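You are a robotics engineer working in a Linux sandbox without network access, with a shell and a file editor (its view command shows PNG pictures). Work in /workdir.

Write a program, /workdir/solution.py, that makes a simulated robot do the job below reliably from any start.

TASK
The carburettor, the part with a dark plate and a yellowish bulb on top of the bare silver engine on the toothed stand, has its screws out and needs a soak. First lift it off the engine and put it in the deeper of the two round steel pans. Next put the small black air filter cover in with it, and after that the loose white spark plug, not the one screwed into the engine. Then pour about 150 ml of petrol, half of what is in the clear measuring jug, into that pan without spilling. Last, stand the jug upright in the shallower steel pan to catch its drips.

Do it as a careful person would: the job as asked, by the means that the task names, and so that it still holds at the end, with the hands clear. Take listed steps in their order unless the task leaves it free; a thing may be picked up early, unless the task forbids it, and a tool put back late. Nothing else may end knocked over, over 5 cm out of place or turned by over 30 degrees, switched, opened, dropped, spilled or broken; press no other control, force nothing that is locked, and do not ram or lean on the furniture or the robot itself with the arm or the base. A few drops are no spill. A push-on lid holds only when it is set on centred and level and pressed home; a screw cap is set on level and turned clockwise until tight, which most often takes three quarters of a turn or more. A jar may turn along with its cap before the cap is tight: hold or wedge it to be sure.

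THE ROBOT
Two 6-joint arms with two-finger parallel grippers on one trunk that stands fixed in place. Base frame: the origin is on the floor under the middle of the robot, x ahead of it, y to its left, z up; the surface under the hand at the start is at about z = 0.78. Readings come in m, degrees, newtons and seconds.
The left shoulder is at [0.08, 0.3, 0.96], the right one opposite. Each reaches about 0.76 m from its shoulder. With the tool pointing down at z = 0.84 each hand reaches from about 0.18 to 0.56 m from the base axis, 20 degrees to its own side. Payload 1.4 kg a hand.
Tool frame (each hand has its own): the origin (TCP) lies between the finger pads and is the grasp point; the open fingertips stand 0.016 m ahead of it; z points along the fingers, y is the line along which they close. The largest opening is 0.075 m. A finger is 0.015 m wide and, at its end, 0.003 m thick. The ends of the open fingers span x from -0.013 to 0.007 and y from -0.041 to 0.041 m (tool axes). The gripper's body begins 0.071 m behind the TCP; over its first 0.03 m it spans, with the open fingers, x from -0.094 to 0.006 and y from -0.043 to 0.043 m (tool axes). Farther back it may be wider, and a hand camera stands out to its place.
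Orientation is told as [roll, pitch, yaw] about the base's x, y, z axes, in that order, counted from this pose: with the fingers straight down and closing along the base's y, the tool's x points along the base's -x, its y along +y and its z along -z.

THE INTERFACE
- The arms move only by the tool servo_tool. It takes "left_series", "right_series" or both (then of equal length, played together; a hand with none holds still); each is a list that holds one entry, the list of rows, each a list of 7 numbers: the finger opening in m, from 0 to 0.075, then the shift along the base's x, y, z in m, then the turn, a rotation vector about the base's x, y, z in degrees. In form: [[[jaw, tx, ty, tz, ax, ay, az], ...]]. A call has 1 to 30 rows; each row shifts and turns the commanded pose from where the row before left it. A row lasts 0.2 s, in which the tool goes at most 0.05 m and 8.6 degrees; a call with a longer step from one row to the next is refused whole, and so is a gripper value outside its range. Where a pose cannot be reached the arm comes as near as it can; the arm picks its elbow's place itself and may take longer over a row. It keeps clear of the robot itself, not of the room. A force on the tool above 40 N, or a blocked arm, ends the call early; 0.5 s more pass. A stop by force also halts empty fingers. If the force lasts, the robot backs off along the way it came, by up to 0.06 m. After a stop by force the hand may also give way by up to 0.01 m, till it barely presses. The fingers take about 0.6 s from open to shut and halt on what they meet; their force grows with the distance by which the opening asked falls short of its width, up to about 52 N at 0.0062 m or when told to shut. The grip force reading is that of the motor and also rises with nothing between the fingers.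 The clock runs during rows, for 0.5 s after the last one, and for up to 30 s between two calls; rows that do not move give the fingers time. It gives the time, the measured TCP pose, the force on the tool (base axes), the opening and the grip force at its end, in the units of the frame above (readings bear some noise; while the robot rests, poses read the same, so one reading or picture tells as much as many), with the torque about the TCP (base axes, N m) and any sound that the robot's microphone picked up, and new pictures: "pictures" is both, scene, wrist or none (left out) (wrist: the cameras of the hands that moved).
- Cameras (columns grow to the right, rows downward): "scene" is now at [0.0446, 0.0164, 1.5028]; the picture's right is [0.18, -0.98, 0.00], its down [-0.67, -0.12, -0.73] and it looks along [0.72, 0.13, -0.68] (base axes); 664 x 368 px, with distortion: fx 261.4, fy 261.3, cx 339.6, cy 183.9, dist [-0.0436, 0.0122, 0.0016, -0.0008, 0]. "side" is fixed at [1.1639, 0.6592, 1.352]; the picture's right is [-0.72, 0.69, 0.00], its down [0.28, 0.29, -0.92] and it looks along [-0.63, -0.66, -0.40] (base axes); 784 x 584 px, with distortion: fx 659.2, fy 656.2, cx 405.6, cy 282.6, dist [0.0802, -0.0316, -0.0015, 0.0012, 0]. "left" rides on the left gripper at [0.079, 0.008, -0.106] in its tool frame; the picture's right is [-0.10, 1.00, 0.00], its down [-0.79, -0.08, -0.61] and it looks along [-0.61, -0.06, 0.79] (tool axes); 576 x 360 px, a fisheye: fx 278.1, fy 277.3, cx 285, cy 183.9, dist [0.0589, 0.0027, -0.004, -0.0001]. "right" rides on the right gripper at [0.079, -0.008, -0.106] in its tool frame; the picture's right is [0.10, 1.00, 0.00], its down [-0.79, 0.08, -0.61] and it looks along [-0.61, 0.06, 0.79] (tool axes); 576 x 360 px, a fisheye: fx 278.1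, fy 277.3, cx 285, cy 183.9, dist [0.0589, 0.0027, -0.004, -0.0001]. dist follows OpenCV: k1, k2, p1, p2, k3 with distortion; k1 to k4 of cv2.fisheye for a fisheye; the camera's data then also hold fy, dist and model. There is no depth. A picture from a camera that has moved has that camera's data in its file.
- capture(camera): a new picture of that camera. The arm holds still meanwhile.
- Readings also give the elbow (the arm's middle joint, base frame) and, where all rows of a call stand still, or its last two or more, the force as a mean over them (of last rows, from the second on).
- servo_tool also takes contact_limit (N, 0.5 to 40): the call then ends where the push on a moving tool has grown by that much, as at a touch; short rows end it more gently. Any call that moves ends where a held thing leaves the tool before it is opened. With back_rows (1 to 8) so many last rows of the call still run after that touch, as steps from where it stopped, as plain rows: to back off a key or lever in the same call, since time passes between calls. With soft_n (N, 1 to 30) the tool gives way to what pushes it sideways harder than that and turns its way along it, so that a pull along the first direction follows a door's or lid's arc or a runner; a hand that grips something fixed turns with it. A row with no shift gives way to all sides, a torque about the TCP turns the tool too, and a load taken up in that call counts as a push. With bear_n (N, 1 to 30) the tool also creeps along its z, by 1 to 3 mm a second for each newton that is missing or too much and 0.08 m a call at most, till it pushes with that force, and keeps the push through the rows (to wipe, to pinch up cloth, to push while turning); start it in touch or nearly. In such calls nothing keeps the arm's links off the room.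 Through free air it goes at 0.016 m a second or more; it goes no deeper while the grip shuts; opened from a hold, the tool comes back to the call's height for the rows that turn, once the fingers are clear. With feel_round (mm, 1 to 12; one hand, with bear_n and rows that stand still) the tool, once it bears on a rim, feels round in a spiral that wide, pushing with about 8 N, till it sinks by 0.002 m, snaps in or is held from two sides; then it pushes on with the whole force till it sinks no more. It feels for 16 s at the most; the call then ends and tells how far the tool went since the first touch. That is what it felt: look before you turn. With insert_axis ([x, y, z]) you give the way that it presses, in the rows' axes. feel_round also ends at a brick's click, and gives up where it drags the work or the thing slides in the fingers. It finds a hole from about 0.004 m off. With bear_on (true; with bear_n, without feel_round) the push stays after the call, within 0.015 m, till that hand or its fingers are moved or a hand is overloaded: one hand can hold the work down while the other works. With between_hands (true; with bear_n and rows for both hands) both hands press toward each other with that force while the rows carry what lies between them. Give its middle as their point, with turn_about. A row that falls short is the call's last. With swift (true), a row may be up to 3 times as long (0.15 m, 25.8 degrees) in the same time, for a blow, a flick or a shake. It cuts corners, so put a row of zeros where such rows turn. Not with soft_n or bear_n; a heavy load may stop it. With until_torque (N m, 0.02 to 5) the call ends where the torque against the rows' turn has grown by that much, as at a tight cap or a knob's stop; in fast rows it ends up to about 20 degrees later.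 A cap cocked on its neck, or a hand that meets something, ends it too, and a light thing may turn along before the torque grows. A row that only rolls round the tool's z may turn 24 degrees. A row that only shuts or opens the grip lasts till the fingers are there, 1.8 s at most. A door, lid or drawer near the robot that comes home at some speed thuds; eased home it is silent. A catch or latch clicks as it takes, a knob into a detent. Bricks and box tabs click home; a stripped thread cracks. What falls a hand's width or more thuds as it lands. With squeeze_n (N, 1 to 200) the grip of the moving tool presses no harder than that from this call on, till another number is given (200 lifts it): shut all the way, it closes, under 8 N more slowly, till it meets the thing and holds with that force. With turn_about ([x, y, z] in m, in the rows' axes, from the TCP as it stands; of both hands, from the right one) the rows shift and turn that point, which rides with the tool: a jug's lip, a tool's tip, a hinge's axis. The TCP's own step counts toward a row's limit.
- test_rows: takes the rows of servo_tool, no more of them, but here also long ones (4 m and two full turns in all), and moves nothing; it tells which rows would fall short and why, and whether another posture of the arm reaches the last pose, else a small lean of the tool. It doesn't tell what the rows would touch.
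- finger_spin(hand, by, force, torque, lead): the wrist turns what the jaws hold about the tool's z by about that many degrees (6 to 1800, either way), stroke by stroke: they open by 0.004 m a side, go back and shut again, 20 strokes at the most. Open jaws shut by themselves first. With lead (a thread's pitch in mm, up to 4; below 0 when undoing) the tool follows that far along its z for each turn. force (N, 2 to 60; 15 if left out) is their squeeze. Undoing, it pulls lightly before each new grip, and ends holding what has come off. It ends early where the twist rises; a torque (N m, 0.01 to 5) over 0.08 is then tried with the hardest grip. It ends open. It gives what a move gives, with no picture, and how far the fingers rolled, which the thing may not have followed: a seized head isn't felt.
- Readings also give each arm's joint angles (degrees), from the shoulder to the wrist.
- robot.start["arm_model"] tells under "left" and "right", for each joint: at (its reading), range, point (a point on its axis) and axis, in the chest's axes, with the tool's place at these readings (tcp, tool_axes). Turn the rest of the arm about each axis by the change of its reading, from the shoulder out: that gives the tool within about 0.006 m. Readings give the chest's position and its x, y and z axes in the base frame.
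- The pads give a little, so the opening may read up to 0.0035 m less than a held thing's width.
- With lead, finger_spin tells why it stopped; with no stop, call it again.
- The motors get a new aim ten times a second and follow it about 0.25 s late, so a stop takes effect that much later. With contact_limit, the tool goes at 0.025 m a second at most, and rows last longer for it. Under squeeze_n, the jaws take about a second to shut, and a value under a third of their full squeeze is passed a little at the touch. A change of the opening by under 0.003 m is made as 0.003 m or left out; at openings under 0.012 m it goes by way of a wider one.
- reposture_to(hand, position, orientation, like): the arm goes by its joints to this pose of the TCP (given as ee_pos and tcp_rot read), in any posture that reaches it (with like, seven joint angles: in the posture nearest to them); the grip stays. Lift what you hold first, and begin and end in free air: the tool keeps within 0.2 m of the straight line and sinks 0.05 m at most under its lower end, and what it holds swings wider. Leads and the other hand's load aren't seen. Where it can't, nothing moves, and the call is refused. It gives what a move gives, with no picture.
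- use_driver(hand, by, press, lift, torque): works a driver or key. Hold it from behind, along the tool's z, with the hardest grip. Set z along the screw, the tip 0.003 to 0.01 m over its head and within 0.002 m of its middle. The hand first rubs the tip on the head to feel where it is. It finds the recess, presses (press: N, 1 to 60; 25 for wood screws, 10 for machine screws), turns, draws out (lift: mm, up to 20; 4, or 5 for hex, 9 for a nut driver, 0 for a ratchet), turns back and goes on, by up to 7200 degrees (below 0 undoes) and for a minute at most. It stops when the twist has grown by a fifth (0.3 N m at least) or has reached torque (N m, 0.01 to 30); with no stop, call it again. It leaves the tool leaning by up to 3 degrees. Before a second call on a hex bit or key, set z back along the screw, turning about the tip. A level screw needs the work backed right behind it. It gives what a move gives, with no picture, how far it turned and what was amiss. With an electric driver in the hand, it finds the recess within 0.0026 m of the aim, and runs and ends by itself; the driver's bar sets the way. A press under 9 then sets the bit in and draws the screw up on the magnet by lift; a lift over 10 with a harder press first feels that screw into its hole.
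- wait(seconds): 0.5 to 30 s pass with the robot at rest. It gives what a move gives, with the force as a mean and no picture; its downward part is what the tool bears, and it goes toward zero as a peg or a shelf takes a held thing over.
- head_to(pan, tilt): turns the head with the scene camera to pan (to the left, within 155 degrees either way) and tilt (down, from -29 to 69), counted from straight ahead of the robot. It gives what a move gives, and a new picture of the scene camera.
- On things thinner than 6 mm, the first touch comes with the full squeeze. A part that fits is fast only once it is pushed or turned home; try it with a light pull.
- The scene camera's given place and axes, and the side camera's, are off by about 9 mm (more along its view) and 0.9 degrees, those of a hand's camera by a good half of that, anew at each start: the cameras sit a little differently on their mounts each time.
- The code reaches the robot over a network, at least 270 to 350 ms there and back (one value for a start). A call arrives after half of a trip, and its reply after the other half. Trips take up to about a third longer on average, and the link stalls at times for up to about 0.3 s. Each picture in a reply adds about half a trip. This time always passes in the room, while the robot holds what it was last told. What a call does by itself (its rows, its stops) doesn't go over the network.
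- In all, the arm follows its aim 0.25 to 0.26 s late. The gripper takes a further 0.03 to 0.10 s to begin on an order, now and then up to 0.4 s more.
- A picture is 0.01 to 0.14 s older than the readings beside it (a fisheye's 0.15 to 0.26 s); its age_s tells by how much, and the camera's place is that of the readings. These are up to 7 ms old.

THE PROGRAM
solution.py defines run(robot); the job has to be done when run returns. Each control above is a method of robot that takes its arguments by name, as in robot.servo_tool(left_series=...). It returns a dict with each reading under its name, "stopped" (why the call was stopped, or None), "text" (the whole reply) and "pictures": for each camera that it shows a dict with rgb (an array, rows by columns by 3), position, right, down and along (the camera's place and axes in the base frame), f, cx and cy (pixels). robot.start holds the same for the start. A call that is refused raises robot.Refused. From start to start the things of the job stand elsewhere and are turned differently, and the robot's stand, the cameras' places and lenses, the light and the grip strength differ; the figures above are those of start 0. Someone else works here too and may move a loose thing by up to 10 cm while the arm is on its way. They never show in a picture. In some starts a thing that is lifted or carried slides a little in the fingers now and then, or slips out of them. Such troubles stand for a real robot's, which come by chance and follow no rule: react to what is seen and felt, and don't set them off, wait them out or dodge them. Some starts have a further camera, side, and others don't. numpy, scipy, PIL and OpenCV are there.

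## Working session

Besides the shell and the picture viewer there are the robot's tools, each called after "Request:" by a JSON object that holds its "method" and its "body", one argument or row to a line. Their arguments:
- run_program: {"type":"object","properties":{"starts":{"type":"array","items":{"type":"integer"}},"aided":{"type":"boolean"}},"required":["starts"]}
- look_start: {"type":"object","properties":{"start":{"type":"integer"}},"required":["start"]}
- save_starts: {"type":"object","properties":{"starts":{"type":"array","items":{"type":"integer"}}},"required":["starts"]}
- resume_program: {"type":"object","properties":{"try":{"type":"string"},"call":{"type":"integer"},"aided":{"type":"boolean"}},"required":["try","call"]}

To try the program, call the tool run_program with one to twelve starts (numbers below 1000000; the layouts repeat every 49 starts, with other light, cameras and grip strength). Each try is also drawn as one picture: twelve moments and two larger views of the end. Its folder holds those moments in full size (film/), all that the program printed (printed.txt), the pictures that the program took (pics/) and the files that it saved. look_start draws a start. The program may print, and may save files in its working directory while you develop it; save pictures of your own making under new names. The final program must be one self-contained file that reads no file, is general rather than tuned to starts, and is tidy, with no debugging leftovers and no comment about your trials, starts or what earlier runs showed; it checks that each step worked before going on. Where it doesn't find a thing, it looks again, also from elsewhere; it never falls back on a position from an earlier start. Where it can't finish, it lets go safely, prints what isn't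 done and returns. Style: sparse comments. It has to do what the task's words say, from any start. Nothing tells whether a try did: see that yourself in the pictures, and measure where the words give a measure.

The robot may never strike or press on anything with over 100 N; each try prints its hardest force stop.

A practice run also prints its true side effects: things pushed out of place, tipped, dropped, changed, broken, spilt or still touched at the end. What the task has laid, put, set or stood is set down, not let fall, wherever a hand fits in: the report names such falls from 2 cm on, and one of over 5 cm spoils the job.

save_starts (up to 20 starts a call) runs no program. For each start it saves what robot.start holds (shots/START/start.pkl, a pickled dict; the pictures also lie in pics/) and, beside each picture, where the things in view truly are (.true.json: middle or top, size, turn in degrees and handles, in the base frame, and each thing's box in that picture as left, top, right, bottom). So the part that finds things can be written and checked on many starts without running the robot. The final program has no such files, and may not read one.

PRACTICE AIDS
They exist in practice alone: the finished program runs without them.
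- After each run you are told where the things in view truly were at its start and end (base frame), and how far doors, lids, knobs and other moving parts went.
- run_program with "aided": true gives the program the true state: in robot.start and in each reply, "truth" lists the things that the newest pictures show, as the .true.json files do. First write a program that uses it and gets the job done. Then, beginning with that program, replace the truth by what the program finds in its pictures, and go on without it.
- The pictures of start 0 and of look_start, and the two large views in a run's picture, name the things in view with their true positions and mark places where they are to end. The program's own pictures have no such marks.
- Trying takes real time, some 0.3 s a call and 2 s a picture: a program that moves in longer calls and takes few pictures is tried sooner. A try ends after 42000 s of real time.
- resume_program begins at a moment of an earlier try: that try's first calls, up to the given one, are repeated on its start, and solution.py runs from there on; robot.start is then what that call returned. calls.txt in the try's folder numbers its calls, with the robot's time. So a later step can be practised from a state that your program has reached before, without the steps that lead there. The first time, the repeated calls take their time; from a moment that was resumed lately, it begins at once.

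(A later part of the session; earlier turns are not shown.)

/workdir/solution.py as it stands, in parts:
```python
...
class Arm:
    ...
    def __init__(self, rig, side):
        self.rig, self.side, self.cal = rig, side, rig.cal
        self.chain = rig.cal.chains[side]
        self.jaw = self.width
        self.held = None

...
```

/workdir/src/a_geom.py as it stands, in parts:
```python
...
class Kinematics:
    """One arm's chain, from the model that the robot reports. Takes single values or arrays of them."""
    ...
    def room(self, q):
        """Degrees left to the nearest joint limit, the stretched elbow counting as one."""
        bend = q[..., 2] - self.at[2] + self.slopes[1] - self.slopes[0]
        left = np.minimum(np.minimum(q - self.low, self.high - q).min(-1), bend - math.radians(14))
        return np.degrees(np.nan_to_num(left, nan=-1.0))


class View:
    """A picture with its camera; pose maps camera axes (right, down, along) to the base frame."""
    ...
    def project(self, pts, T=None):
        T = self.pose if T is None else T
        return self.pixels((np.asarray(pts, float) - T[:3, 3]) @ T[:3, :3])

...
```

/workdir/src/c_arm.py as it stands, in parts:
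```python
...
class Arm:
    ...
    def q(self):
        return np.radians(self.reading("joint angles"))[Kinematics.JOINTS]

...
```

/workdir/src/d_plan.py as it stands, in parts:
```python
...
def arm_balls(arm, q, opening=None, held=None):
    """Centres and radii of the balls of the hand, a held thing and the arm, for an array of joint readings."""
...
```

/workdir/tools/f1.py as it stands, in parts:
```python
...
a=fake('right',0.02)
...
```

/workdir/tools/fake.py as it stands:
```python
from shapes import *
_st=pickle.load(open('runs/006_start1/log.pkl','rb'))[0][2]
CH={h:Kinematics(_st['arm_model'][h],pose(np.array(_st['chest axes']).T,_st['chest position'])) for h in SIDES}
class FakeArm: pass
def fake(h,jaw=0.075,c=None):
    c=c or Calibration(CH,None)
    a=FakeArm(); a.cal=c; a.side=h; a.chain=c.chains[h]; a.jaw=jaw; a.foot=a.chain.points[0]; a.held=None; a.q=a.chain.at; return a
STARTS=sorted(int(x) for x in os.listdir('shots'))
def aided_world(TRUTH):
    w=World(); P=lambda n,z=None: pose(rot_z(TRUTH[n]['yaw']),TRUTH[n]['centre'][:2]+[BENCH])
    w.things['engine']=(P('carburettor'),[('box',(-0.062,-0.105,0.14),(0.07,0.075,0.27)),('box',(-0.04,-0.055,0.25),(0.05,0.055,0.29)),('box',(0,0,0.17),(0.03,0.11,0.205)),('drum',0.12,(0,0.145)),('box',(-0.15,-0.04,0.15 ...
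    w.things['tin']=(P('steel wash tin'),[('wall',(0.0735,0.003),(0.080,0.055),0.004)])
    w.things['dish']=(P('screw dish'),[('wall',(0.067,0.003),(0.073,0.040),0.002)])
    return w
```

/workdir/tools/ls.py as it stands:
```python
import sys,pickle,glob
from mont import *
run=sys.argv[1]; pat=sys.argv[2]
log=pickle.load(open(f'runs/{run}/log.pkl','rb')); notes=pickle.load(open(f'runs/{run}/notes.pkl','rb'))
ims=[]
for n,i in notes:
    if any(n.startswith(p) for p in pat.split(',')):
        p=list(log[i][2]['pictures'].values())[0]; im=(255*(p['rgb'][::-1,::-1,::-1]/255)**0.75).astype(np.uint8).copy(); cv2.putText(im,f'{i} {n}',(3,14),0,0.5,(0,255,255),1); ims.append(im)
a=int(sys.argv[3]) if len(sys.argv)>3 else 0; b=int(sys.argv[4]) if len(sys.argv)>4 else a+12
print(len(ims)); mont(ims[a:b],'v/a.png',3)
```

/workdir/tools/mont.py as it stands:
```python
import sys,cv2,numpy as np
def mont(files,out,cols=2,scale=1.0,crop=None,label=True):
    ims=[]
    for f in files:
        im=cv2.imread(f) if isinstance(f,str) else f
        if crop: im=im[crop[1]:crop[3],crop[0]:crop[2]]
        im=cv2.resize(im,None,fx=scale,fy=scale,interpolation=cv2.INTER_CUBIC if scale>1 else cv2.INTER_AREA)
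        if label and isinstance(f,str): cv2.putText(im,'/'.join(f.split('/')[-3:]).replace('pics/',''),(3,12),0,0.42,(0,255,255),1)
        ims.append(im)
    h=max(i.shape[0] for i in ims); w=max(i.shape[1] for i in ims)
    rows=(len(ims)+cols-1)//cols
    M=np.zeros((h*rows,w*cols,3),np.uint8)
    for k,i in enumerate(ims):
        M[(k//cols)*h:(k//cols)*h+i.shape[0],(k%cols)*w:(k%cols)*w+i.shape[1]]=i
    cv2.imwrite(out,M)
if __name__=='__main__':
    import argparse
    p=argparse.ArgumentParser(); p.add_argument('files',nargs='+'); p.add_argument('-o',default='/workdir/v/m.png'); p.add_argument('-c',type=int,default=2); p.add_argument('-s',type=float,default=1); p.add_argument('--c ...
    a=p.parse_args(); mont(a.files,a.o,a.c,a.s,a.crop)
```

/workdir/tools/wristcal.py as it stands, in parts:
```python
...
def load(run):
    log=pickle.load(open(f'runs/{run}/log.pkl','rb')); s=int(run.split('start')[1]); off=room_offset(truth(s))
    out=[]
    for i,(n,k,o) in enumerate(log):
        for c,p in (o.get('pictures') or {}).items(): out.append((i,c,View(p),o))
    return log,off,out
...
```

Request:
{"method": "run_program", "body": {
  "starts": [1,2,3],
  "aided": true
}}

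```text
start 1: the program ran to its end; ended at 547 s after 242 calls; force stops 0; side effects: spilled 13 ml or g; new plug was dropped, not set down; something was spilt; new spark plug was let fall 7 cm into its place; picture: runs/010_start1/film.png
truly, at the start (base frame, m): carburettor middle [0.462, 0.124, 1.049], turned -125.0 degrees; steel wash tin middle [0.325, -0.183, 0.809], turned -19.0 degrees; air filter cover middle [0.42, 0.426, 0.793], turned 168.0 degrees; new spark plug middle [0.3, 0.234, 0.789], turned -90.0 degrees; measuring jug middle [0.501, -0.484, 0.852], turned -32.0 degrees; screw dish middle [0.71, -0.244, 0.801], turned 180.0 degrees; sprocket engine stand middle [0.457, 0.115, 0.85], turned -90.0 degrees; starter cup middle [0.441, 0.137, 0.982], turned to 0.0 degrees (shut 0.0, open 360.0); bare engine middle [0.456, 0.13, 0.985], turned -125.0 degrees; stop switch wire middle [0.539, 0.187, 0.992]; choke lever middle [0.433, 0.148, 1.059], turned to 0.0 degrees (shut 0.0, open 40.0); intake block middle [0.467, 0.109, 1.021], turned -125.0 degrees; primer bulb middle [0.449, 0.083, 1.046], slid to -0.0 (shut 0.0, open 0.006); spark plug middle [0.521, 0.063, 0.97], turned -125.0 degrees; throttle lever middle [0.481, 0.088, 1.046], turned to -0.0 degrees (shut 0.0, open 60.0); oily cotton rag middle [0.562, -0.688, 0.794]
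truly, at the end (base frame, m): carburettor middle [0.322, -0.191, 0.802], turned -137.0 degrees; steel wash tin middle [0.324, -0.183, 0.809], turned -19.0 degrees; air filter cover middle [0.36, -0.148, 0.811], turned -163.0 degrees; new spark plug middle [0.285, -0.172, 0.792], turned 33.0 degrees; measuring jug middle [0.729, -0.256, 0.866], turned -62.0 degrees; screw dish middle [0.711, -0.245, 0.801], turned -178.0 degrees; primer bulb middle [0.3, -0.228, 0.799], slid to -0.0 (shut 0.0, open 0.006); throttle lever middle [0.333, -0.231, 0.799], turned to -0.0 degrees (shut 0.0, open 60.0); choke lever middle [0.299, -0.162, 0.812], turned to 0.0 degrees (shut 0.0, open 40.0)
truly, parts that move: starter cup turns from 0 (shut) to 360 (open) degrees: 0 at the start, 0 to 0 on the way, 0 at the end; choke lever turns from 0 (shut) to 40 (open) degrees: 0 at the start, 0 to 0 on the way, 0 at the end; primer bulb slides from 0 (shut) to 6 (open) mm: -0 at the start, -0 to -0 on the way, -0 at the end; throttle lever turns from 0 (shut) to 60 (open) degrees: -0 at the start, -0 to -0 on the way, -0 at the end; toolbox hasp turns from 186 (shut) to 0 (open) degrees: -0 at the start, -0 to -0 on the way, -0 at the end
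{'left': 8, 'right': 8}
carb width 0.0589 t 155.0
    in hand: off [ 3. -3. -0.] tilt 2 w 0.0589
   stow [-0.008 -0.008] 0.0282 tilt 0
    in hand: off [ 3. -4. -4.] tilt 1 w 0.0589
    carb [0.322, -0.191, 0.802] -138 0 0.784 tin [0.325, -0.183, 0.809] -19 0 0.78
   grasp (30, 0, 0)
cover width 0.0585 t 226.3
    in hand: off [ 3. -3.  1.] tilt 2 w 0.0585
   stow [0.02  0.024] 0.0576 tilt 0
    in hand: off [-1. -9. -3.] tilt 0 w 0.0585
    cover [0.36, -0.147, 0.811] -164 103 0.771 tin [0.325, -0.183, 0.809] -19 0 0.78
   grasp (30, 0, 0)
plug width 0.0201 t 311.1
    in hand: off [-0.  0.  0.] tilt 89 w 0.0201
   stow [-0.044 -0.016] 0.049 tilt 25
    in hand: off [-5. -2. -6.] tilt 116 w 0.0201
    plug [0.285, -0.172, 0.792] 33 103 0.773 tin [0.324, -0.183, 0.809] -19 0 0.78
turn (np.int64(-50), -130, 90, 10, np.int64(0))
jug width 0.0042 t 389.6
    in hand: off [-1. -5.  1.] tilt 2 w 0.0042
    jug [0.485, -0.492, 0.852] -85 0 0.78
jug width 0.0099 t 435.7
    in hand: off [ 5.  3. -3.] tilt 5 w 0.0095
   az 90
    in hand: off [ 8.  2. -7.] tilt 3 w 0.0095
   tilt est 65.6 68
   tilt est 68.5 71
    in hand: off [ 14.   5. -16.] tilt 6 w 0.0091
    jug [0.729, -0.256, 0.866] -62 0 0.794
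cpu 24 calls 243

start 2: the program ran to its end; ended at 475 s after 203 calls; force stops 0; side effects: spilled 11 ml or g; something was spilt; new spark plug was let fall 2 cm into its place; picture: runs/010_start2/film.png
truly, at the start (base frame, m): carburettor middle [0.512, 0.174, 1.049], turned -125.0 degrees; steel wash tin middle [0.382, -0.09, 0.809], turned -92.0 degrees; air filter cover middle [0.499, 0.374, 0.793], turned -127.0 degrees; new spark plug middle [0.35, 0.284, 0.789], turned -90.0 degrees; measuring jug middle [0.404, -0.453, 0.852], turned -67.0 degrees; screw dish middle [0.73, -0.204, 0.801], turned 52.0 degrees; starter cup middle [0.491, 0.187, 0.982], turned to 0.0 degrees (shut 0.0, open 360.0); sprocket engine stand middle [0.507, 0.165, 0.85], turned -90.0 degrees; bare engine middle [0.506, 0.18, 0.985], turned -125.0 degrees; choke lever middle [0.483, 0.198, 1.059], turned to 0.0 degrees (shut 0.0, open 40.0); intake block middle [0.517, 0.159, 1.021], turned -125.0 degrees; primer bulb middle [0.499, 0.133, 1.046], slid to -0.0 (shut 0.0, open 0.006); stop switch wire middle [0.589, 0.237, 0.992]; throttle lever middle [0.531, 0.138, 1.046], turned to -0.0 degrees (shut 0.0, open 60.0); spark plug middle [0.571, 0.113, 0.97], turned -125.0 degrees; oily cotton rag middle [0.612, -0.638, 0.794]
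truly, at the end (base frame, m): carburettor middle [0.374, -0.096, 0.802], turned -134.0 degrees; steel wash tin middle [0.381, -0.09, 0.809], turned -91.0 degrees; air filter cover middle [0.373, -0.075, 0.834], turned 160.0 degrees; new spark plug middle [0.431, -0.082, 0.793], turned 167.0 degrees; measuring jug middle [0.74, -0.212, 0.866], turned -76.0 degrees; screw dish middle [0.73, -0.204, 0.801], turned 53.0 degrees; starter cup middle [0.491, 0.187, 0.982], turned to 0.0 degrees (shut 0.0, open 360.0)
truly, parts that move: starter cup turns from 0 (shut) to 360 (open) degrees: 0 at the start, 0 to 0 on the way, 0 at the end; choke lever turns from 0 (shut) to 40 (open) degrees: 0 at the start, 0 to 0 on the way, 0 at the end; primer bulb slides from 0 (shut) to 6 (open) mm: -0 at the start, -0 to -0 on the way, -0 at the end; throttle lever turns from 0 (shut) to 60 (open) degrees: -0 at the start, -0 to -0 on the way, -0 at the end; toolbox hasp turns from 186 (shut) to 0 (open) degrees: -0 at the start, -0 to -0 on the way, -0 at the end
{'left': 8, 'right': 8}
carb width 0.0592 t 149.0
    in hand: off [ 2. -2. -0.] tilt 3 w 0.0592
   stow [-0.008 -0.008] 0.0282 tilt 0
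    in hand: off [-1. -2. -5.] tilt 1 w 0.0592
    carb [0.374, -0.096, 0.802] -136 0 0.784 tin [0.38, -0.09, 0.809] -91 0 0.78
   grasp (30, 0, 0)
MOVED cover hand [-0.032  0.024  0.102]
   grasp (45, 0, 0)
cover width 0.0585 t 222.6
    in hand: off [-1. -2. -1.] tilt 1 w 0.0585
   stow [-0.004  0.02 ] 0.0576 tilt 0
    in hand: off [-3. -7. -6.] tilt 2 w 0.0585
    cover [0.373, -0.075, 0.834] 160 0 0.821 tin [0.38, -0.09, 0.809] -91 0 0.78
   grasp (25, 0, 0)
plug width 0.0202 t 297.2
    in hand: off [-4. -1. -1.] tilt 91 w 0.0201
   stow [0.048 0.   ] 0.0493 tilt 12
    in hand: off [-6. -3. -6.] tilt 103 w 0.0201
    plug [0.431, -0.082, 0.793] 167 90 0.779 tin [0.381, -0.09, 0.809] -91 0 0.78
jug width 0.0097 t 371.1
    in hand: off [ 4.  7. -1.] tilt 4 w 0.0095
   az 110
    in hand: off [3. 9. 1.] tilt 2 w 0.0095
   tilt est 66.2 68
   tilt est 68.9 71
    in hand: off [ 7. 12. -2.] tilt 2 w 0.0095
    jug [0.74, -0.212, 0.866] -76 0 0.794
cpu 23 calls 204

start 3: the program ran to its end; ended at 1 s after 1 calls; force stops 0; side effects: none; picture: runs/010_start3/film.png
truly, at the start (base frame, m): carburettor middle [0.462, 0.174, 1.049], turned -125.0 degrees; steel wash tin middle [0.396, -0.132, 0.809], turned -92.0 degrees; air filter cover middle [0.48, 0.4, 0.793], turned -167.0 degrees; new spark plug middle [0.3, 0.284, 0.789], turned -90.0 degrees; measuring jug middle [0.498, -0.431, 0.852], turned -179.0 degrees; screw dish middle [0.643, -0.201, 0.801], turned 56.0 degrees; sprocket engine stand middle [0.457, 0.165, 0.85], turned -90.0 degrees; starter cup middle [0.441, 0.187, 0.982], turned to 0.0 degrees (shut 0.0, open 360.0); bare engine middle [0.456, 0.18, 0.985], turned -125.0 degrees; choke lever middle [0.433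, 0.198, 1.059], turned to 0.0 degrees (shut 0.0, open 40.0); intake block middle [0.467, 0.159, 1.021], turned -125.0 degrees; stop switch wire middle [0.539, 0.237, 0.992]; primer bulb middle [0.449, 0.133, 1.046], slid to -0.0 (shut 0.0, open 0.006); throttle lever middle [0.481, 0.138, 1.046], turned to -0.0 degrees (shut 0.0, open 60.0); spark plug middle [0.521, 0.113, 0.97], turned -125.0 degrees; oily cotton rag middle [0.562, -0.638, 0.794]
truly, at the end (base frame, m): carburettor middle [0.462, 0.174, 1.049], turned -125.0 degrees; steel wash tin middle [0.396, -0.132, 0.809], turned -92.0 degrees; air filter cover middle [0.48, 0.4, 0.793], turned -167.0 degrees; new spark plug middle [0.3, 0.284, 0.789], turned -90.0 degrees; measuring jug middle [0.498, -0.431, 0.852], turned -179.0 degrees; screw dish middle [0.643, -0.201, 0.801], turned 56.0 degrees; sprocket engine stand middle [0.457, 0.165, 0.85], turned -90.0 degrees; starter cup middle [0.441, 0.187, 0.982], turned to 0.0 degrees (shut 0.0, open 360.0); bare engine middle [0.456, 0.18, 0.985], turned -125.0 degrees; choke lever middle [0.433, 0.198, 1.059], turned to 0.0 degrees (shut 0.0, open 40.0); intake block middle [0.467, 0.159, 1.021], turned -125.0 degrees; stop switch wire middle [0.539, 0.237, 0.992]; primer bulb middle [0.449, 0.133, 1.046], slid to -0.0 (shut 0.0, open 0.006); throttle lever middle [0.481, 0.138, 1.046], turned to -0.0 degrees (shut 0.0, open 60.0); spark plug middle [0.521, 0.113, 0.97], turned -125.0 degrees; oily cotton rag middle [0.562, -0.638, 0.794]
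truly, parts that move: starter cup turns from 0 (shut) to 360 (open) degrees: 0 at the start, 0 to 0 on the way, 0 at the end; choke lever turns from 0 (shut) to 40 (open) degrees: 0 at the start, 0 to 0 on the way, 0 at the end; primer bulb slides from 0 (shut) to 6 (open) mm: -0 at the start, -0 to -0 on the way, -0 at the end; throttle lever turns from 0 (shut) to 60 (open) degrees: -0 at the start, -0 to -0 on the way, -0 at the end
Traceback (most recent call last):
  File "solution.py", line 791, in run
    try: (globals().get('main') or _run)(Spy(robot))
         ~~~~~~~~~~~~~~~~~~~~~~~~~~~~~~~^^^^^^^^^^^^
  File "solution.py", line 1011, in main
    g,w=startup(robot)
        ~~~~~~~^^^^^^^
  File "solution.py", line 824, in startup
    a.send(a.rows(a.read,[shifted(a.read,[-0.01,0,max(0.03,1.01-a.read[2,3])])],0.035,6)); w.travel(a,PARK[a.side])
    ~~~~~~^^^^^^^^^^^^^^^^^^^^^^^^^^^^^^^^^^^^^^^^^^^^^^^^^^^^^^^^^^^^^^^^^^^^^^^^^^^^^^^
  File "solution.py", line 566, in send
    reply = self.rig.call("servo_tool", **{f"{self.side}_series": [rows[i:i + 30]]}, **options)
  File "solution.py", line 510, in call
    reply = getattr(self.robot, name)(**args)
  File "solution.py", line 784, in g
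    o=f(**kw); LOG.append((n,kw,o)); s.upd(o)
Refused: 0.0751 is not a number from 0 to 0.075

cpu 0 calls 1
```

```bash
cd /workdir && sed -i 's/self.jaw = self.width$/self.jaw = min(self.width, JAW)/' src/c_arm.py
python3 - <<'EOF'
import pickle,numpy as np
log=pickle.load(open('runs/010_start1/log.pkl','rb')); notes=dict((i,n) for n,i in pickle.load(open('runs/010_start1/notes.pkl','rb')))
on=False
for i,(n,k,o) in enumerate(log):
    if notes.get(i)=='plug at': on=True; j=i
    if on and i<j+24:
        t=[t for t in o.get('truth') or [] if t['name']=='new spark plug']
        print(i,n,notes.get(i,''),len((k.get('left_series') or [[]])[0]),(k.get('left_series') or [[[None]]])[0][0][0],o.get('left_ee_pos'),o.get('left_width'),o.get('left_grip_force'),o.get('left_contact_force'),t and (t[0]['centre'],t[0]['tilt']))
EOF
python3 tools/ls.py 010_start1 "cover in,plug held,plug in,jug tilted" 0 12
```

```text
130 capture plug at 0 None None None None None ([0.3, 0.234, 0.789], 90)
131 servo_tool  2 0.0 [0.3001, 0.2277, 0.7948] 0.0201 53.1 [1.0, 1.3, 9.6] ([0.3, 0.234, 0.789], 90)
132 wait  0 None [0.3001, 0.2277, 0.7948] 0.0201 53.5 [1.0, 1.9, 8.8] ([0.3, 0.234, 0.789], 90)
133 servo_tool  10 0.0 [0.2889, 0.2296, 0.832] 0.0201 53.2 [-0.5, 0.3, -1.8] ([0.288, 0.236, 0.826], 89)
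134 capture plug held 0 None None None None None ([0.288, 0.236, 0.826], 89)
135 servo_tool  30 0.0 [0.2914, 0.0781, 0.8627] 0.0201 53.0 [-3.2, 3.5, -0.7] ([0.29, 0.085, 0.856], 85)
136 servo_tool  30 0.0 [0.3115, -0.1749, 0.9442] 0.0201 53.0 [-0.8, 1.8, 0.7] ([0.308, -0.174, 0.932], 114)
137 servo_tool  4 0.0 [0.2856, -0.1998, 0.9134] 0.0201 53.0 [-0.6, 4.1, -0.3] ([0.282, -0.198, 0.901], 115)
138 servo_tool  1 0.0 [0.2818, -0.2033, 0.909] 0.0201 53.1 [-0.6, 3.7, 2.2] ([0.279, -0.202, 0.896], 116)
139 capture plug held 0 None None None None None ([0.279, -0.202, 0.896], 116)
140 capture  0 None None None None None ([0.279, -0.202, 0.896], 116)
141 servo_tool  10 0.0 [0.2815, -0.2042, 0.8803] 0.0201 53.0 [0.5, -0.3, 1.4] ([0.279, -0.202, 0.867], 116)
142 servo_tool  3 0.0 [0.2815, -0.2042, 0.8804] 0.0201 52.8 [1.1, 0.3, 2.0] ([0.279, -0.202, 0.867], 116)
143 servo_tool  3 0.0 [0.2815, -0.2042, 0.8804] 0.0201 53.6 [0.2, 0.6, 2.1] ([0.279, -0.202, 0.867], 116)
144 servo_tool  3 0.0 [0.2815, -0.2042, 0.8804] 0.0201 53.3 [-0.1, 0.4, 1.5] ([0.279, -0.202, 0.867], 116)
145 servo_tool  12 0.0 [0.2815, -0.2042, 0.8804] 0.0201 52.9 [0.5, -0.9, 1.7] ([0.279, -0.202, 0.867], 116)
146 servo_tool  4 0.0 [0.2815, -0.2042, 0.8804] 0.0201 53.0 [0.5, 0.7, 1.8] ([0.279, -0.202, 0.867], 116)
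147 servo_tool  4 0.0 [0.2815, -0.2042, 0.8804] 0.0201 52.5 [0.5, 0.7, 1.2] ([0.279, -0.202, 0.867], 116)
148 servo_tool  2 0.03 [0.282, -0.2042, 0.8807] 0.03 0.1 [0.3, -0.8, 1.2] ([0.285, -0.172, 0.792], 103)
149 servo_tool  8 0.03 [0.2811, -0.2011, 0.9028] 0.03 0.1 [1.4, 0.0, -2.5] ([0.285, -0.172, 0.792], 103)
150 capture plug in 0 None None None None None ([0.285, -0.172, 0.792], 103)
151 servo_tool  30 0.03 [0.4926, 0.0941, 1.0999] 0.03 0.1 [2.2, -3.2, 1.7] ([0.285, -0.172, 0.792], 103)
152 servo_tool  30 0.03 [0.3463, 0.4503, 1.083] 0.03 0.1 [2.8, 0.1, 2.5] ([0.285, -0.172, 0.792], 103)
153 servo_tool  19 0.03 [0.1979, 0.5144, 1.0335] 0.03 0.0 [4.5, 2.9, 3.4] ([0.285, -0.172, 0.792], 103)
8
```

View /workdir/v/a.png

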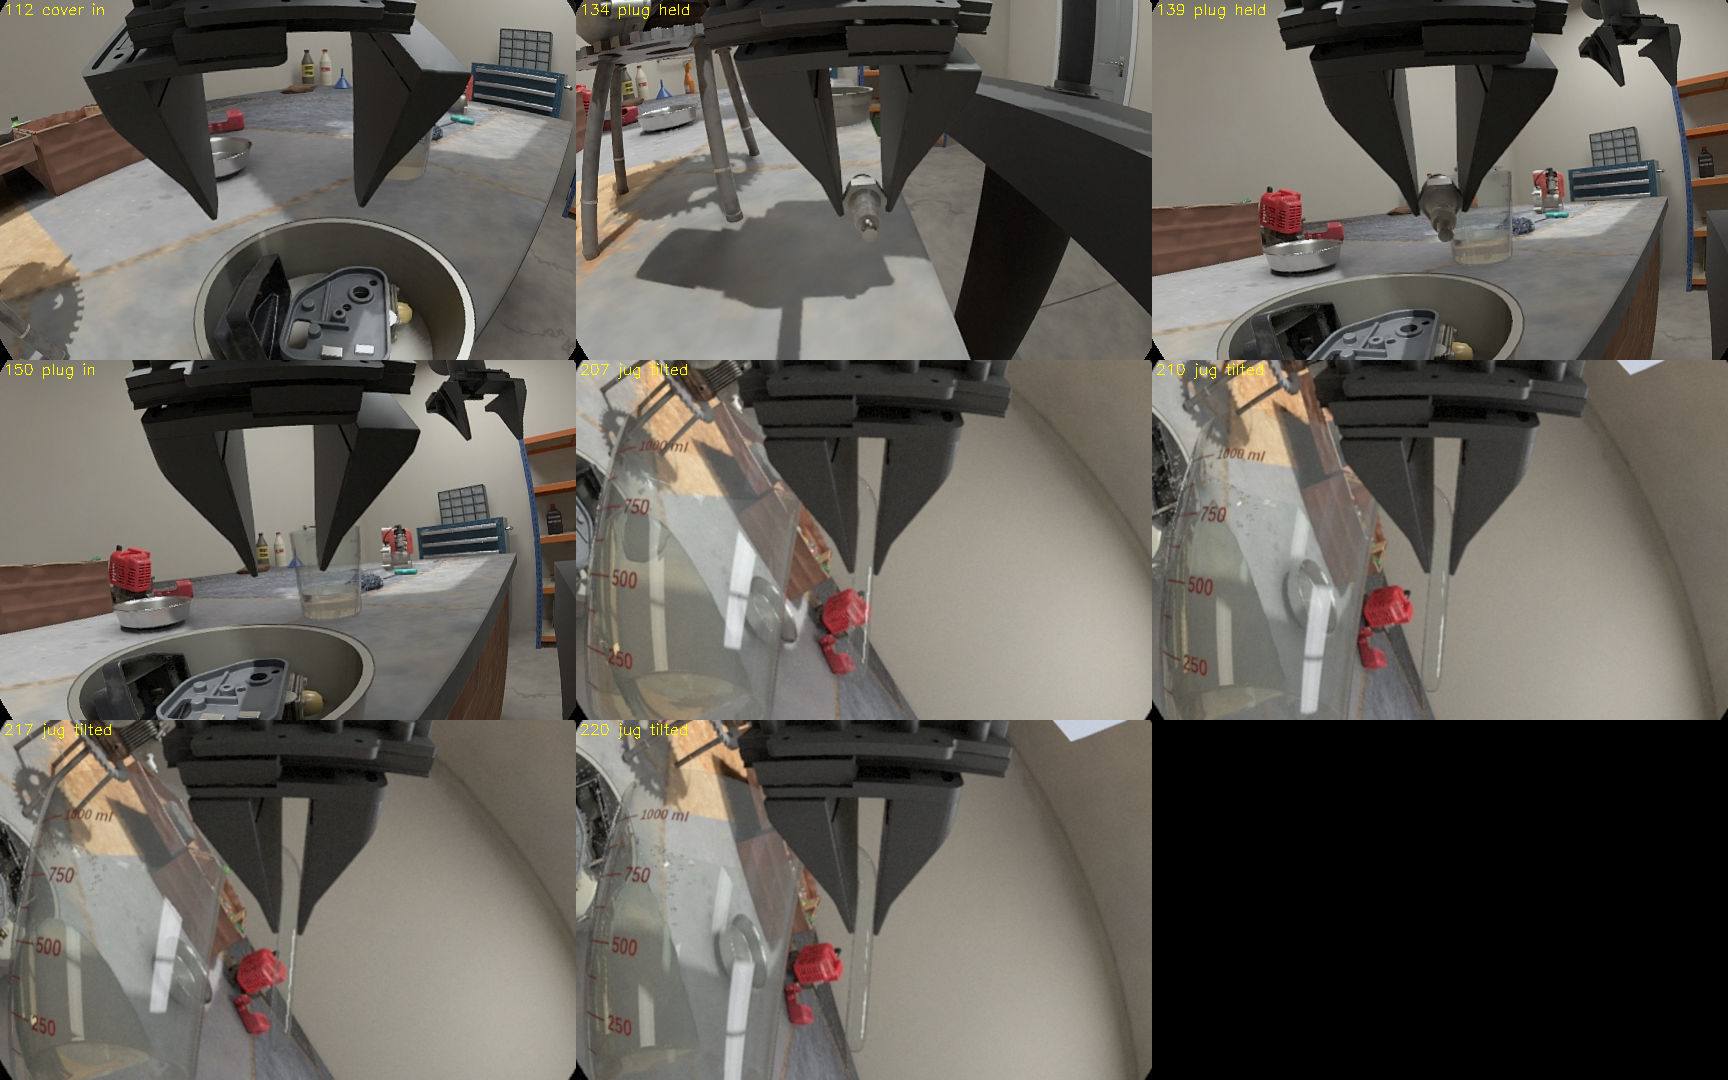

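```bash
cd /workdir && python3 - <<'EOF'
import pickle,numpy as np,sys,re
sys.path.insert(0,'tools')
from fake import *
log=pickle.load(open('runs/010_start1/log.pkl','rb'))
print(log[141][2]['text'][:900]); print(log[141][2].keys())
for r in ('010_start1','010_start2','009_start9','007_start30'):
  log=pickle.load(open(f'runs/{r}/log.pkl','rb'))
  for i,(n,k,o) in enumerate(log):
    t=o.get('text','')
    if n=='servo_tool' and re.search('short|robot itself|reach',t): print(r,i,[l[:160] for l in t.split('\n') if re.search('short|robot itself|reach',l)])
log=pickle.load(open('runs/010_start1/log.pkl','rb'))
o=log[142][2]; a=fake('left',0.02); q=np.radians(o['left_joint angles'])[Kinematics.JOINTS]; print(o['left_joint angles'],o['left_tcp_rot'],a.chain.room(q))
c,r=arm_balls(a,q[None]); print(np.c_[c[0],r][-20:].round(3))
EOF
```

```text
time: 337.1
left_ee_pos: [0.2815, -0.2042, 0.8803]
left_tcp_rot: [1.4, -55.1, -41.1]
left_contact_force: [0.5, -0.3, 1.4]
left_ft_torque: [0.07, 0.06, -0.06]
left_width: 0.0201
left_grip_force: 53.0
left_joint angles: [72.8, 35.6, 0.0, 95.5, -1.3, 116.8, 19.7]
left_elbow: [0.111, 0.134, 1.175]
left hand out of reach, approached as far as the arm can: row 7 (row 7: the arm would meet the robot's body; short by 0.005 m and 0.0 degrees)
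right_ee_pos: [0.2007, -0.519, 1.0302]
right_tcp_rot: [-0.1, -10.7, -59.2]
right_contact_force: [0.4, 2.1, -1.7]
right_ft_torque: [-0.01, -0.03, 0.03]
right_width: 0.0749
right_grip_force: 0.1
right_joint angles: [-57.3, -1.8, 0.0, 94.0, 77.1, 90.4, 1.8]
right_elbow: [0.066, -0.31, 1.224]
left joints allow a turn about the tool's z of: [100.0, -100.0]
chest position: [-0.0001, -0.0001, 0.96]
chest axes: [[1.0, 0.0, 0.0], [0.0, 1.0, 0.0], [0.0, 0.0, 1.0]]
hea
dict_keys(['stopped', 'text', 'time', 'left_ee_pos', 'left_tcp_rot', 'left_contact_force', 'left_ft_torque', 'left_width', 'left_grip_force', 'left_joint angles', 'left_elbow', 'left hand out of reach, approached as far as the arm can', 'right_ee_pos', 'right_tcp_rot', 'right_contact_force', 'right_ft_torque', 'right_width', 'right_grip_force', 'right_joint angles', 'right_elbow', "left joints allow a turn about the tool's z of", 'chest position', 'chest axes', 'head pan, tilt', 'truth', 'pictures'])
010_start1 141 ["left hand out of reach, approached as far as the arm can: row 7 (row 7: the arm would meet the robot's body; short by 0.005 m and 0.0 degrees)"]
010_start1 142 ["left hand out of reach, approached as far as the arm can: row 1 (row 1: the arm would meet the robot's body; short by 0.006 m and 0.0 degrees)"]
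010_start1 143 ["left hand out of reach, approached as far as the arm can: row 1 (row 1: the arm would meet the robot's body; short by 0.007 m and 0.0 degrees)"]
010_start1 144 ["left hand out of reach, approached as far as the arm can: row 1 (row 1: the arm would meet the robot's body; short by 0.007 m and 0.0 degrees)"]
010_start1 145 ["left hand out of reach, approached as far as the arm can: row 1 (row 1: the arm would meet the robot's body; short by 0.004 m and 0.0 degrees)"]
010_start1 146 ["left hand out of reach, approached as far as the arm can: row 1 (row 1: the arm would meet the robot's body; short by 0.01 m and 0.0 degrees)"]
010_start1 147 ["left hand out of reach, approached as far as the arm can: row 1 (row 1: the arm would meet the robot's body; short by 0.01 m and 0.0 degrees)"]
[72.8, 35.6, 0.0, 95.5, -1.3, 116.8, 19.7] [1.4, -55.1, -41.1] 61.19999999999998
[[ 0.264 -0.156  0.965  0.018]
 [ 0.243 -0.212  0.992  0.018]
 [ 0.261 -0.19   0.992  0.018]
 [ 0.279 -0.169  0.993  0.018]
 [ 0.227 -0.161  0.982  0.035]
 [ 0.208 -0.145  0.999  0.035]
 [ 0.189 -0.13   1.016  0.035]
 [ 0.209 -0.145  0.945  0.011]
 [ 0.2   -0.138  0.929  0.011]
 [ 0.191 -0.13   0.913  0.011]
 [ 0.183 -0.123  0.896  0.011]
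 [ 0.172 -0.113  0.876  0.022]
 [ 0.206 -0.171  1.058  0.043]
 [ 0.181 -0.092  1.074  0.043]
 [ 0.178 -0.08   1.059  0.047]
 [ 0.164 -0.037  1.082  0.04 ]
 [ 0.151  0.006  1.105  0.04 ]
 [ 0.138  0.048  1.128  0.04 ]
 [ 0.124  0.091  1.151  0.045]
 [ 0.111  0.134  1.175  0.055]]
```

View /workdir/runs/010_start1/film.png

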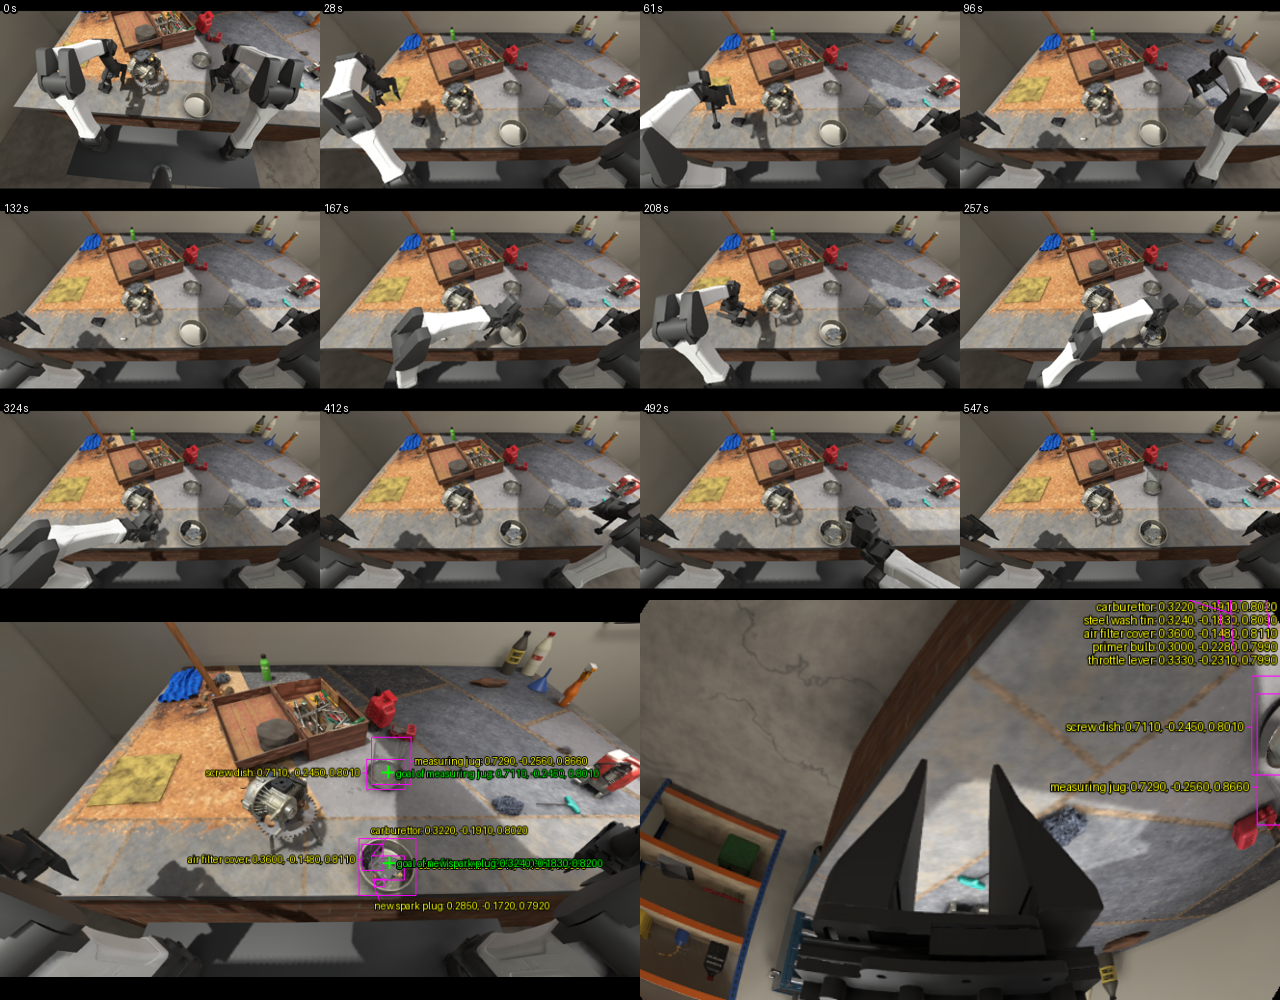

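```bash
cd /workdir && cat > tools/hv.py <<'EOF'
import sys,pickle
from mont import *
run=sys.argv[1]; log=pickle.load(open(f'runs/{run}/log.pkl','rb')); a=int(sys.argv[2]); name=sys.argv[3] if len(sys.argv)>3 else 'steel wash tin'
ims=[]; box=None
for i,(n,k,o) in enumerate(log):
    p=(o.get('pictures') or {}).get('scene')
    if p is None or i==0: continue
    for t in o.get('truth') or []:
        if t['name']==name and box is None: box=t['box']
    if i<a: continue
    cx,cy=(box[0]+box[2])//2,(box[1]+box[3])//2
    im=cv2.resize(p['rgb'][max(cy-55,0):cy+45,cx-55:cx+75,::-1],None,fx=4,fy=4,interpolation=cv2.INTER_CUBIC); cv2.putText(im,str(i),(3,14),0,0.5,(0,255,255),1); ims.append(im)
mont(ims[:9],'v/a.png',3)
EOF
python3 tools/hv.py 010_start2 150; grep -c . runs/010_start2/calls.txt; python3 - <<'EOF'
import pickle,numpy as np
log=pickle.load(open('/workdir/runs/010_start2/log.pkl','rb')); notes=dict((i,n) for n,i in pickle.load(open('/workdir/runs/010_start2/notes.pkl','rb')))
for i,(n,k,o) in enumerate(log):
    if i>148:
        t=[t for t in o.get('truth') or [] if t['name']=='measuring jug']
        print(i,n[:5],notes.get(i,''),o.get('time'),o.get('right_ee_pos'),t and (t[0]['centre'],t[0]['tilt'],t[0]['foot_top_z']),[(k,v) for k,v in o.items() if 'sound' in k or 'hear' in k] or '')
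EOF
```

```text
203
149 servo  351.3 [0.1998, -0.5185, 1.0293] ([0.404, -0.453, 0.852], 0, [0.78, 0.925]) 
150 servo  357.2 [0.3859, -0.5431, 0.8947] ([0.404, -0.453, 0.852], 0, [0.78, 0.925]) 
151 captu jug None None ([0.404, -0.453, 0.852], 0, [0.78, 0.925]) 
152 servo  359.2 [0.413, -0.5256, 0.8795] ([0.404, -0.453, 0.852], 0, [0.78, 0.925]) 
153 servo  360.3 [0.4115, -0.5264, 0.875] ([0.404, -0.453, 0.852], 0, [0.78, 0.925]) 
154 servo  361.4 [0.4118, -0.5273, 0.8761] ([0.404, -0.453, 0.852], 0, [0.78, 0.925]) 
155 captu jug None None ([0.404, -0.453, 0.852], 0, [0.78, 0.925]) 
156 servo  364.4 [0.4458, -0.5194, 0.8613] ([0.409, -0.454, 0.852], 0, [0.78, 0.925]) 
157 servo  365.5 [0.449, -0.5197, 0.8603] ([0.41, -0.454, 0.853], 0, [0.78, 0.925]) 
158 servo  366.5 [0.4478, -0.5181, 0.8598] ([0.41, -0.453, 0.853], 0, [0.78, 0.925]) 
159 servo  367.6 [0.4459, -0.5159, 0.8585] ([0.409, -0.451, 0.852], 0, [0.78, 0.925]) 
160 captu jug at None None ([0.409, -0.451, 0.852], 0, [0.78, 0.925]) 
161 servo  369.6 [0.4443, -0.5127, 0.8591] ([0.408, -0.445, 0.853], 0, [0.78, 0.926]) 
162 wait  371.1 [0.4443, -0.5127, 0.8591] ([0.408, -0.445, 0.853], 0, [0.78, 0.926]) 
163 servo  375.1 [0.4361, -0.5076, 0.9156] ([0.399, -0.441, 0.908], 4, [0.832, 0.985]) 
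164 captu jug held None None ([0.399, -0.441, 0.908], 4, [0.832, 0.985]) 
165 servo  381.0 [0.4458, -0.2607, 0.931] ([0.414, -0.186, 0.93], 3, [0.852, 1.007]) 
166 servo  382.1 [0.45, -0.2582, 0.9344] ([0.42, -0.183, 0.933], 2, [0.857, 1.009]) 
167 servo  383.1 [0.4527, -0.2576, 0.9371] ([0.422, -0.182, 0.936], 2, [0.861, 1.011]) 
168 servo  384.2 [0.4518, -0.2577, 0.9361] ([0.421, -0.181, 0.935], 2, [0.86, 1.01]) 
169 captu jug held None None ([0.421, -0.181, 0.935], 2, [0.86, 1.01]) 
170 captu  None None ([0.421, -0.181, 0.935], 2, [0.86, 1.01]) 
171 servo  391.6 [0.4495, -0.2349, 1.0126] ([0.423, -0.2, 0.953], 54, [0.833, 1.073]) 
172 captu jug tilted None None ([0.423, -0.2, 0.953], 54, [0.833, 1.073]) 
173 servo  397.6 [0.4452, -0.2185, 1.0275] ([0.431, -0.198, 0.961], 68, [0.851, 1.072]) 
174 wait  401.4 [0.4452, -0.2185, 1.0275] ([0.431, -0.198, 0.961], 68, [0.851, 1.072]) 
175 captu jug tilted None None ([0.431, -0.198, 0.961], 68, [0.851, 1.072]) 
176 captu  None None ([0.431, -0.198, 0.961], 68, [0.851, 1.072]) 
177 servo  409.4 [0.4467, -0.2634, 0.958] ([0.422, -0.187, 0.947], 9, [0.859, 1.035]) 
178 servo  410.8 [0.4453, -0.2588, 0.9428] ([0.421, -0.18, 0.939], 4, [0.859, 1.019]) 
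179 wait  413.7 [0.4453, -0.2587, 0.9428] ([0.421, -0.18, 0.939], 4, [0.859, 1.019]) 
180 captu jug held None None ([0.421, -0.18, 0.939], 4, [0.859, 1.019]) 
181 servo  420.7 [0.4521, -0.2367, 1.0148] ([0.428, -0.2, 0.956], 54, [0.838, 1.074]) 
182 captu jug tilted None None ([0.428, -0.2, 0.956], 54, [0.838, 1.074]) 
183 servo  427.7 [0.4432, -0.2093, 1.0247] ([0.43, -0.192, 0.957], 71, [0.848, 1.066]) 
184 wait  431.6 [0.4432, -0.2094, 1.0248] ([0.43, -0.192, 0.957], 71, [0.848, 1.066]) 
185 captu jug tilted None None ([0.43, -0.192, 0.957], 71, [0.848, 1.066]) 
186 captu  None None ([0.43, -0.192, 0.957], 71, [0.848, 1.066]) 
187 servo  439.5 [0.4474, -0.267, 0.9631] ([0.422, -0.192, 0.948], 12, [0.856, 1.04]) 
188 servo  441.5 [0.4448, -0.2608, 0.938] ([0.419, -0.183, 0.936], 4, [0.857, 1.014]) 
189 wait  444.4 [0.4448, -0.2611, 0.938] ([0.42, -0.183, 0.936], 4, [0.857, 1.014]) 
190 captu jug held None None ([0.42, -0.183, 0.936], 4, [0.857, 1.014]) 
191 servo  451.1 [0.7451, -0.291, 0.933] ([0.736, -0.208, 0.928], 2, [0.852, 1.003]) 
192 servo  452.2 [0.7478, -0.2913, 0.944] ([0.74, -0.209, 0.937], 2, [0.862, 1.013]) 
193 captu jug held None None ([0.74, -0.209, 0.937], 2, [0.862, 1.013]) 
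194 captu  None None ([0.74, -0.209, 0.937], 2, [0.862, 1.013]) 
195 servo  457.7 [0.7451, -0.2913, 0.8766] ([0.734, -0.21, 0.874], 2, [0.799, 0.95]) 
196 servo  458.8 [0.7467, -0.2913, 0.8746] ([0.736, -0.21, 0.872], 2, [0.797, 0.947]) 
197 captu jug held None None ([0.736, -0.21, 0.872], 2, [0.797, 0.947]) 
198 servo  460.8 [0.7515, -0.2901, 0.8817] ([0.74, -0.212, 0.866], 0, [0.794, 0.939]) 
199 servo  464.1 [0.6874, -0.2985, 0.902] ([0.74, -0.212, 0.866], 0, [0.794, 0.939]) 
200 captu jug in None None ([0.74, -0.212, 0.866], 0, [0.794, 0.939]) 
201 servo  471.5 [0.342, -0.5392, 0.9909] ([0.74, -0.212, 0.866], 0, [0.794, 0.939]) 
202 servo  474.4 [0.2103, -0.5066, 1.031] ([0.74, -0.212, 0.866], 0, [0.794, 0.939]) 
203 captu  None None ([0.74, -0.212, 0.866], 0, [0.794, 0.939]) Traceback (most recent call last):
  File "/workdir/tools/hv.py", line 9, in <module>
    if t['name']==name and box is None: box=t['box']
                                            ~^^^^^^^
KeyError: 'box'
```

View /workdir/v/a.png

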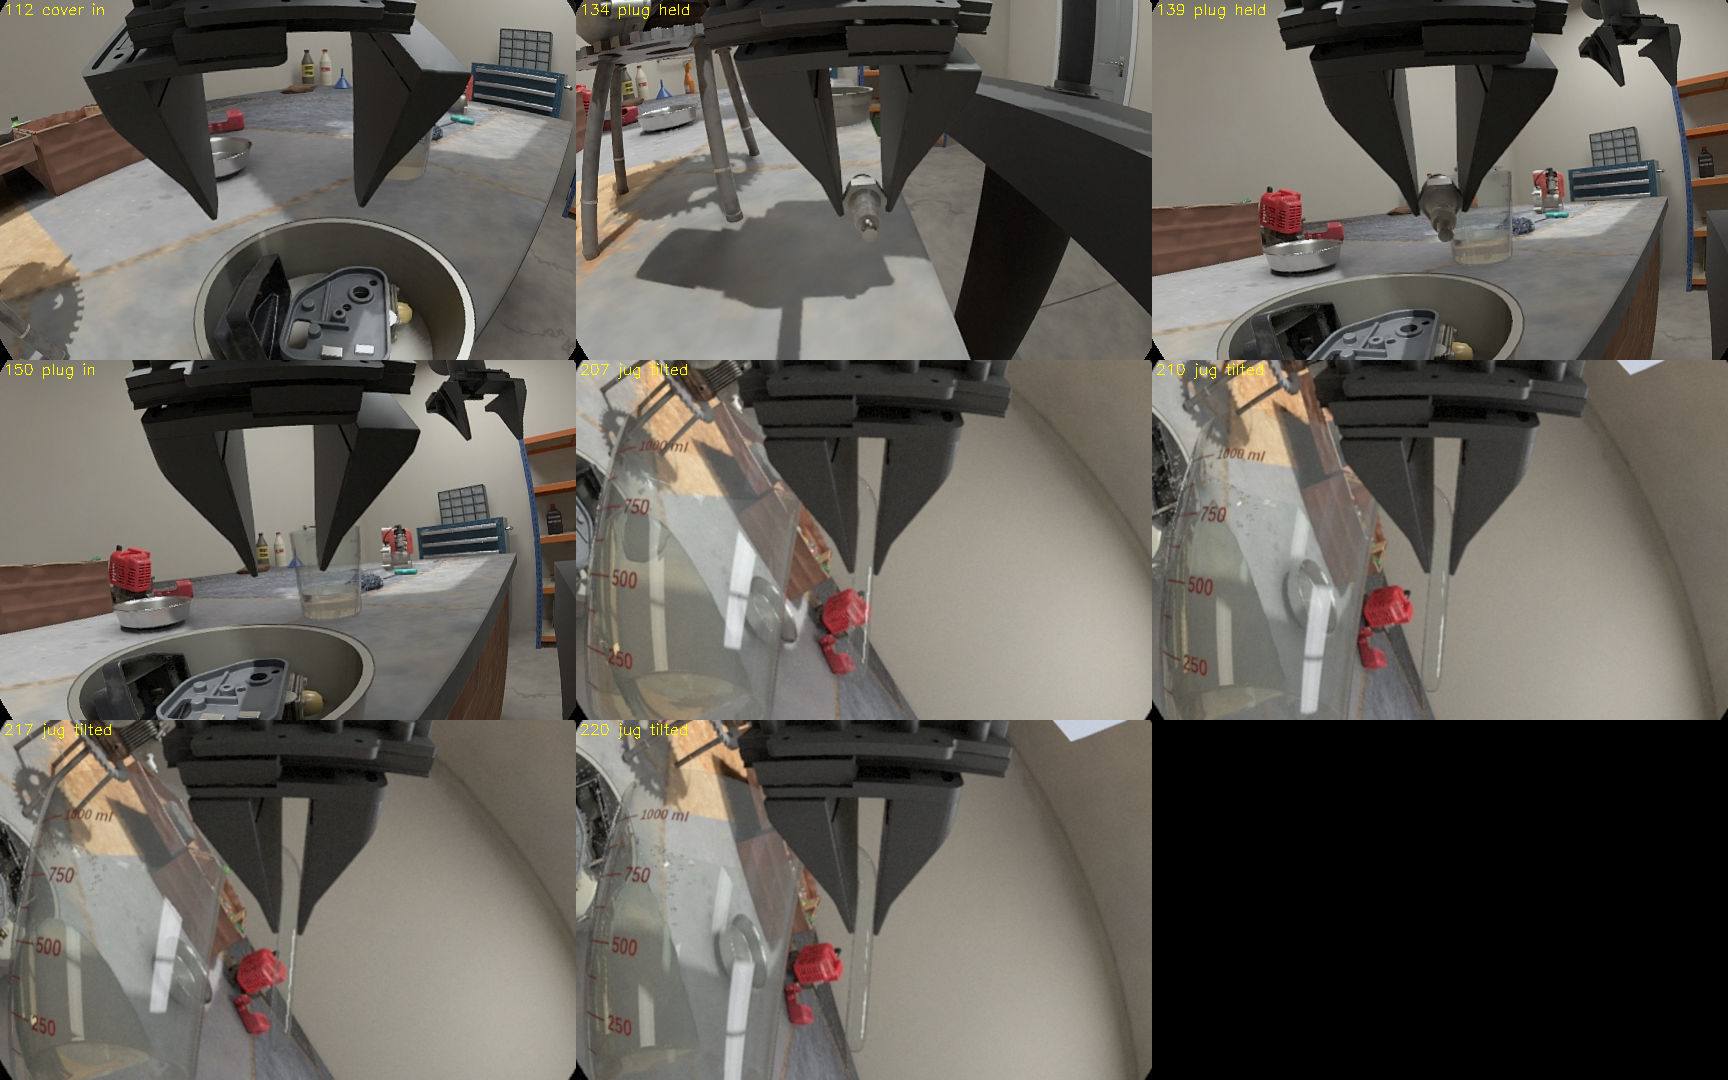

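```bash
cd /workdir && cat > tools/hv.py <<'EOF'
import sys,pickle
from tcal import *
run=sys.argv[1]; log=pickle.load(open(f'runs/{run}/log.pkl','rb')); a=int(sys.argv[2]); name=sys.argv[3] if len(sys.argv)>3 else 'steel wash tin'
ims=[]; c=None
for i,(n,k,o) in enumerate(log):
    for t in o.get('truth') or []:
        if t['name']==name: c=t['centre']
    p=(o.get('pictures') or {}).get('scene')
    if p is None or i==0 or i<a: continue
    cx,cy=View(p).project(np.array(c)).astype(int)
    im=cv2.resize(p['rgb'][max(cy-55,0):cy+45,cx-55:cx+75,::-1],None,fx=4,fy=4,interpolation=cv2.INTER_CUBIC); cv2.putText(im,str(i),(3,14),0,0.5,(0,255,255),1); ims.append(im)
mont(ims[:9],'v/a.png',3)
EOF
python3 tools/hv.py 010_start2 140
```

```text
(no output)
```

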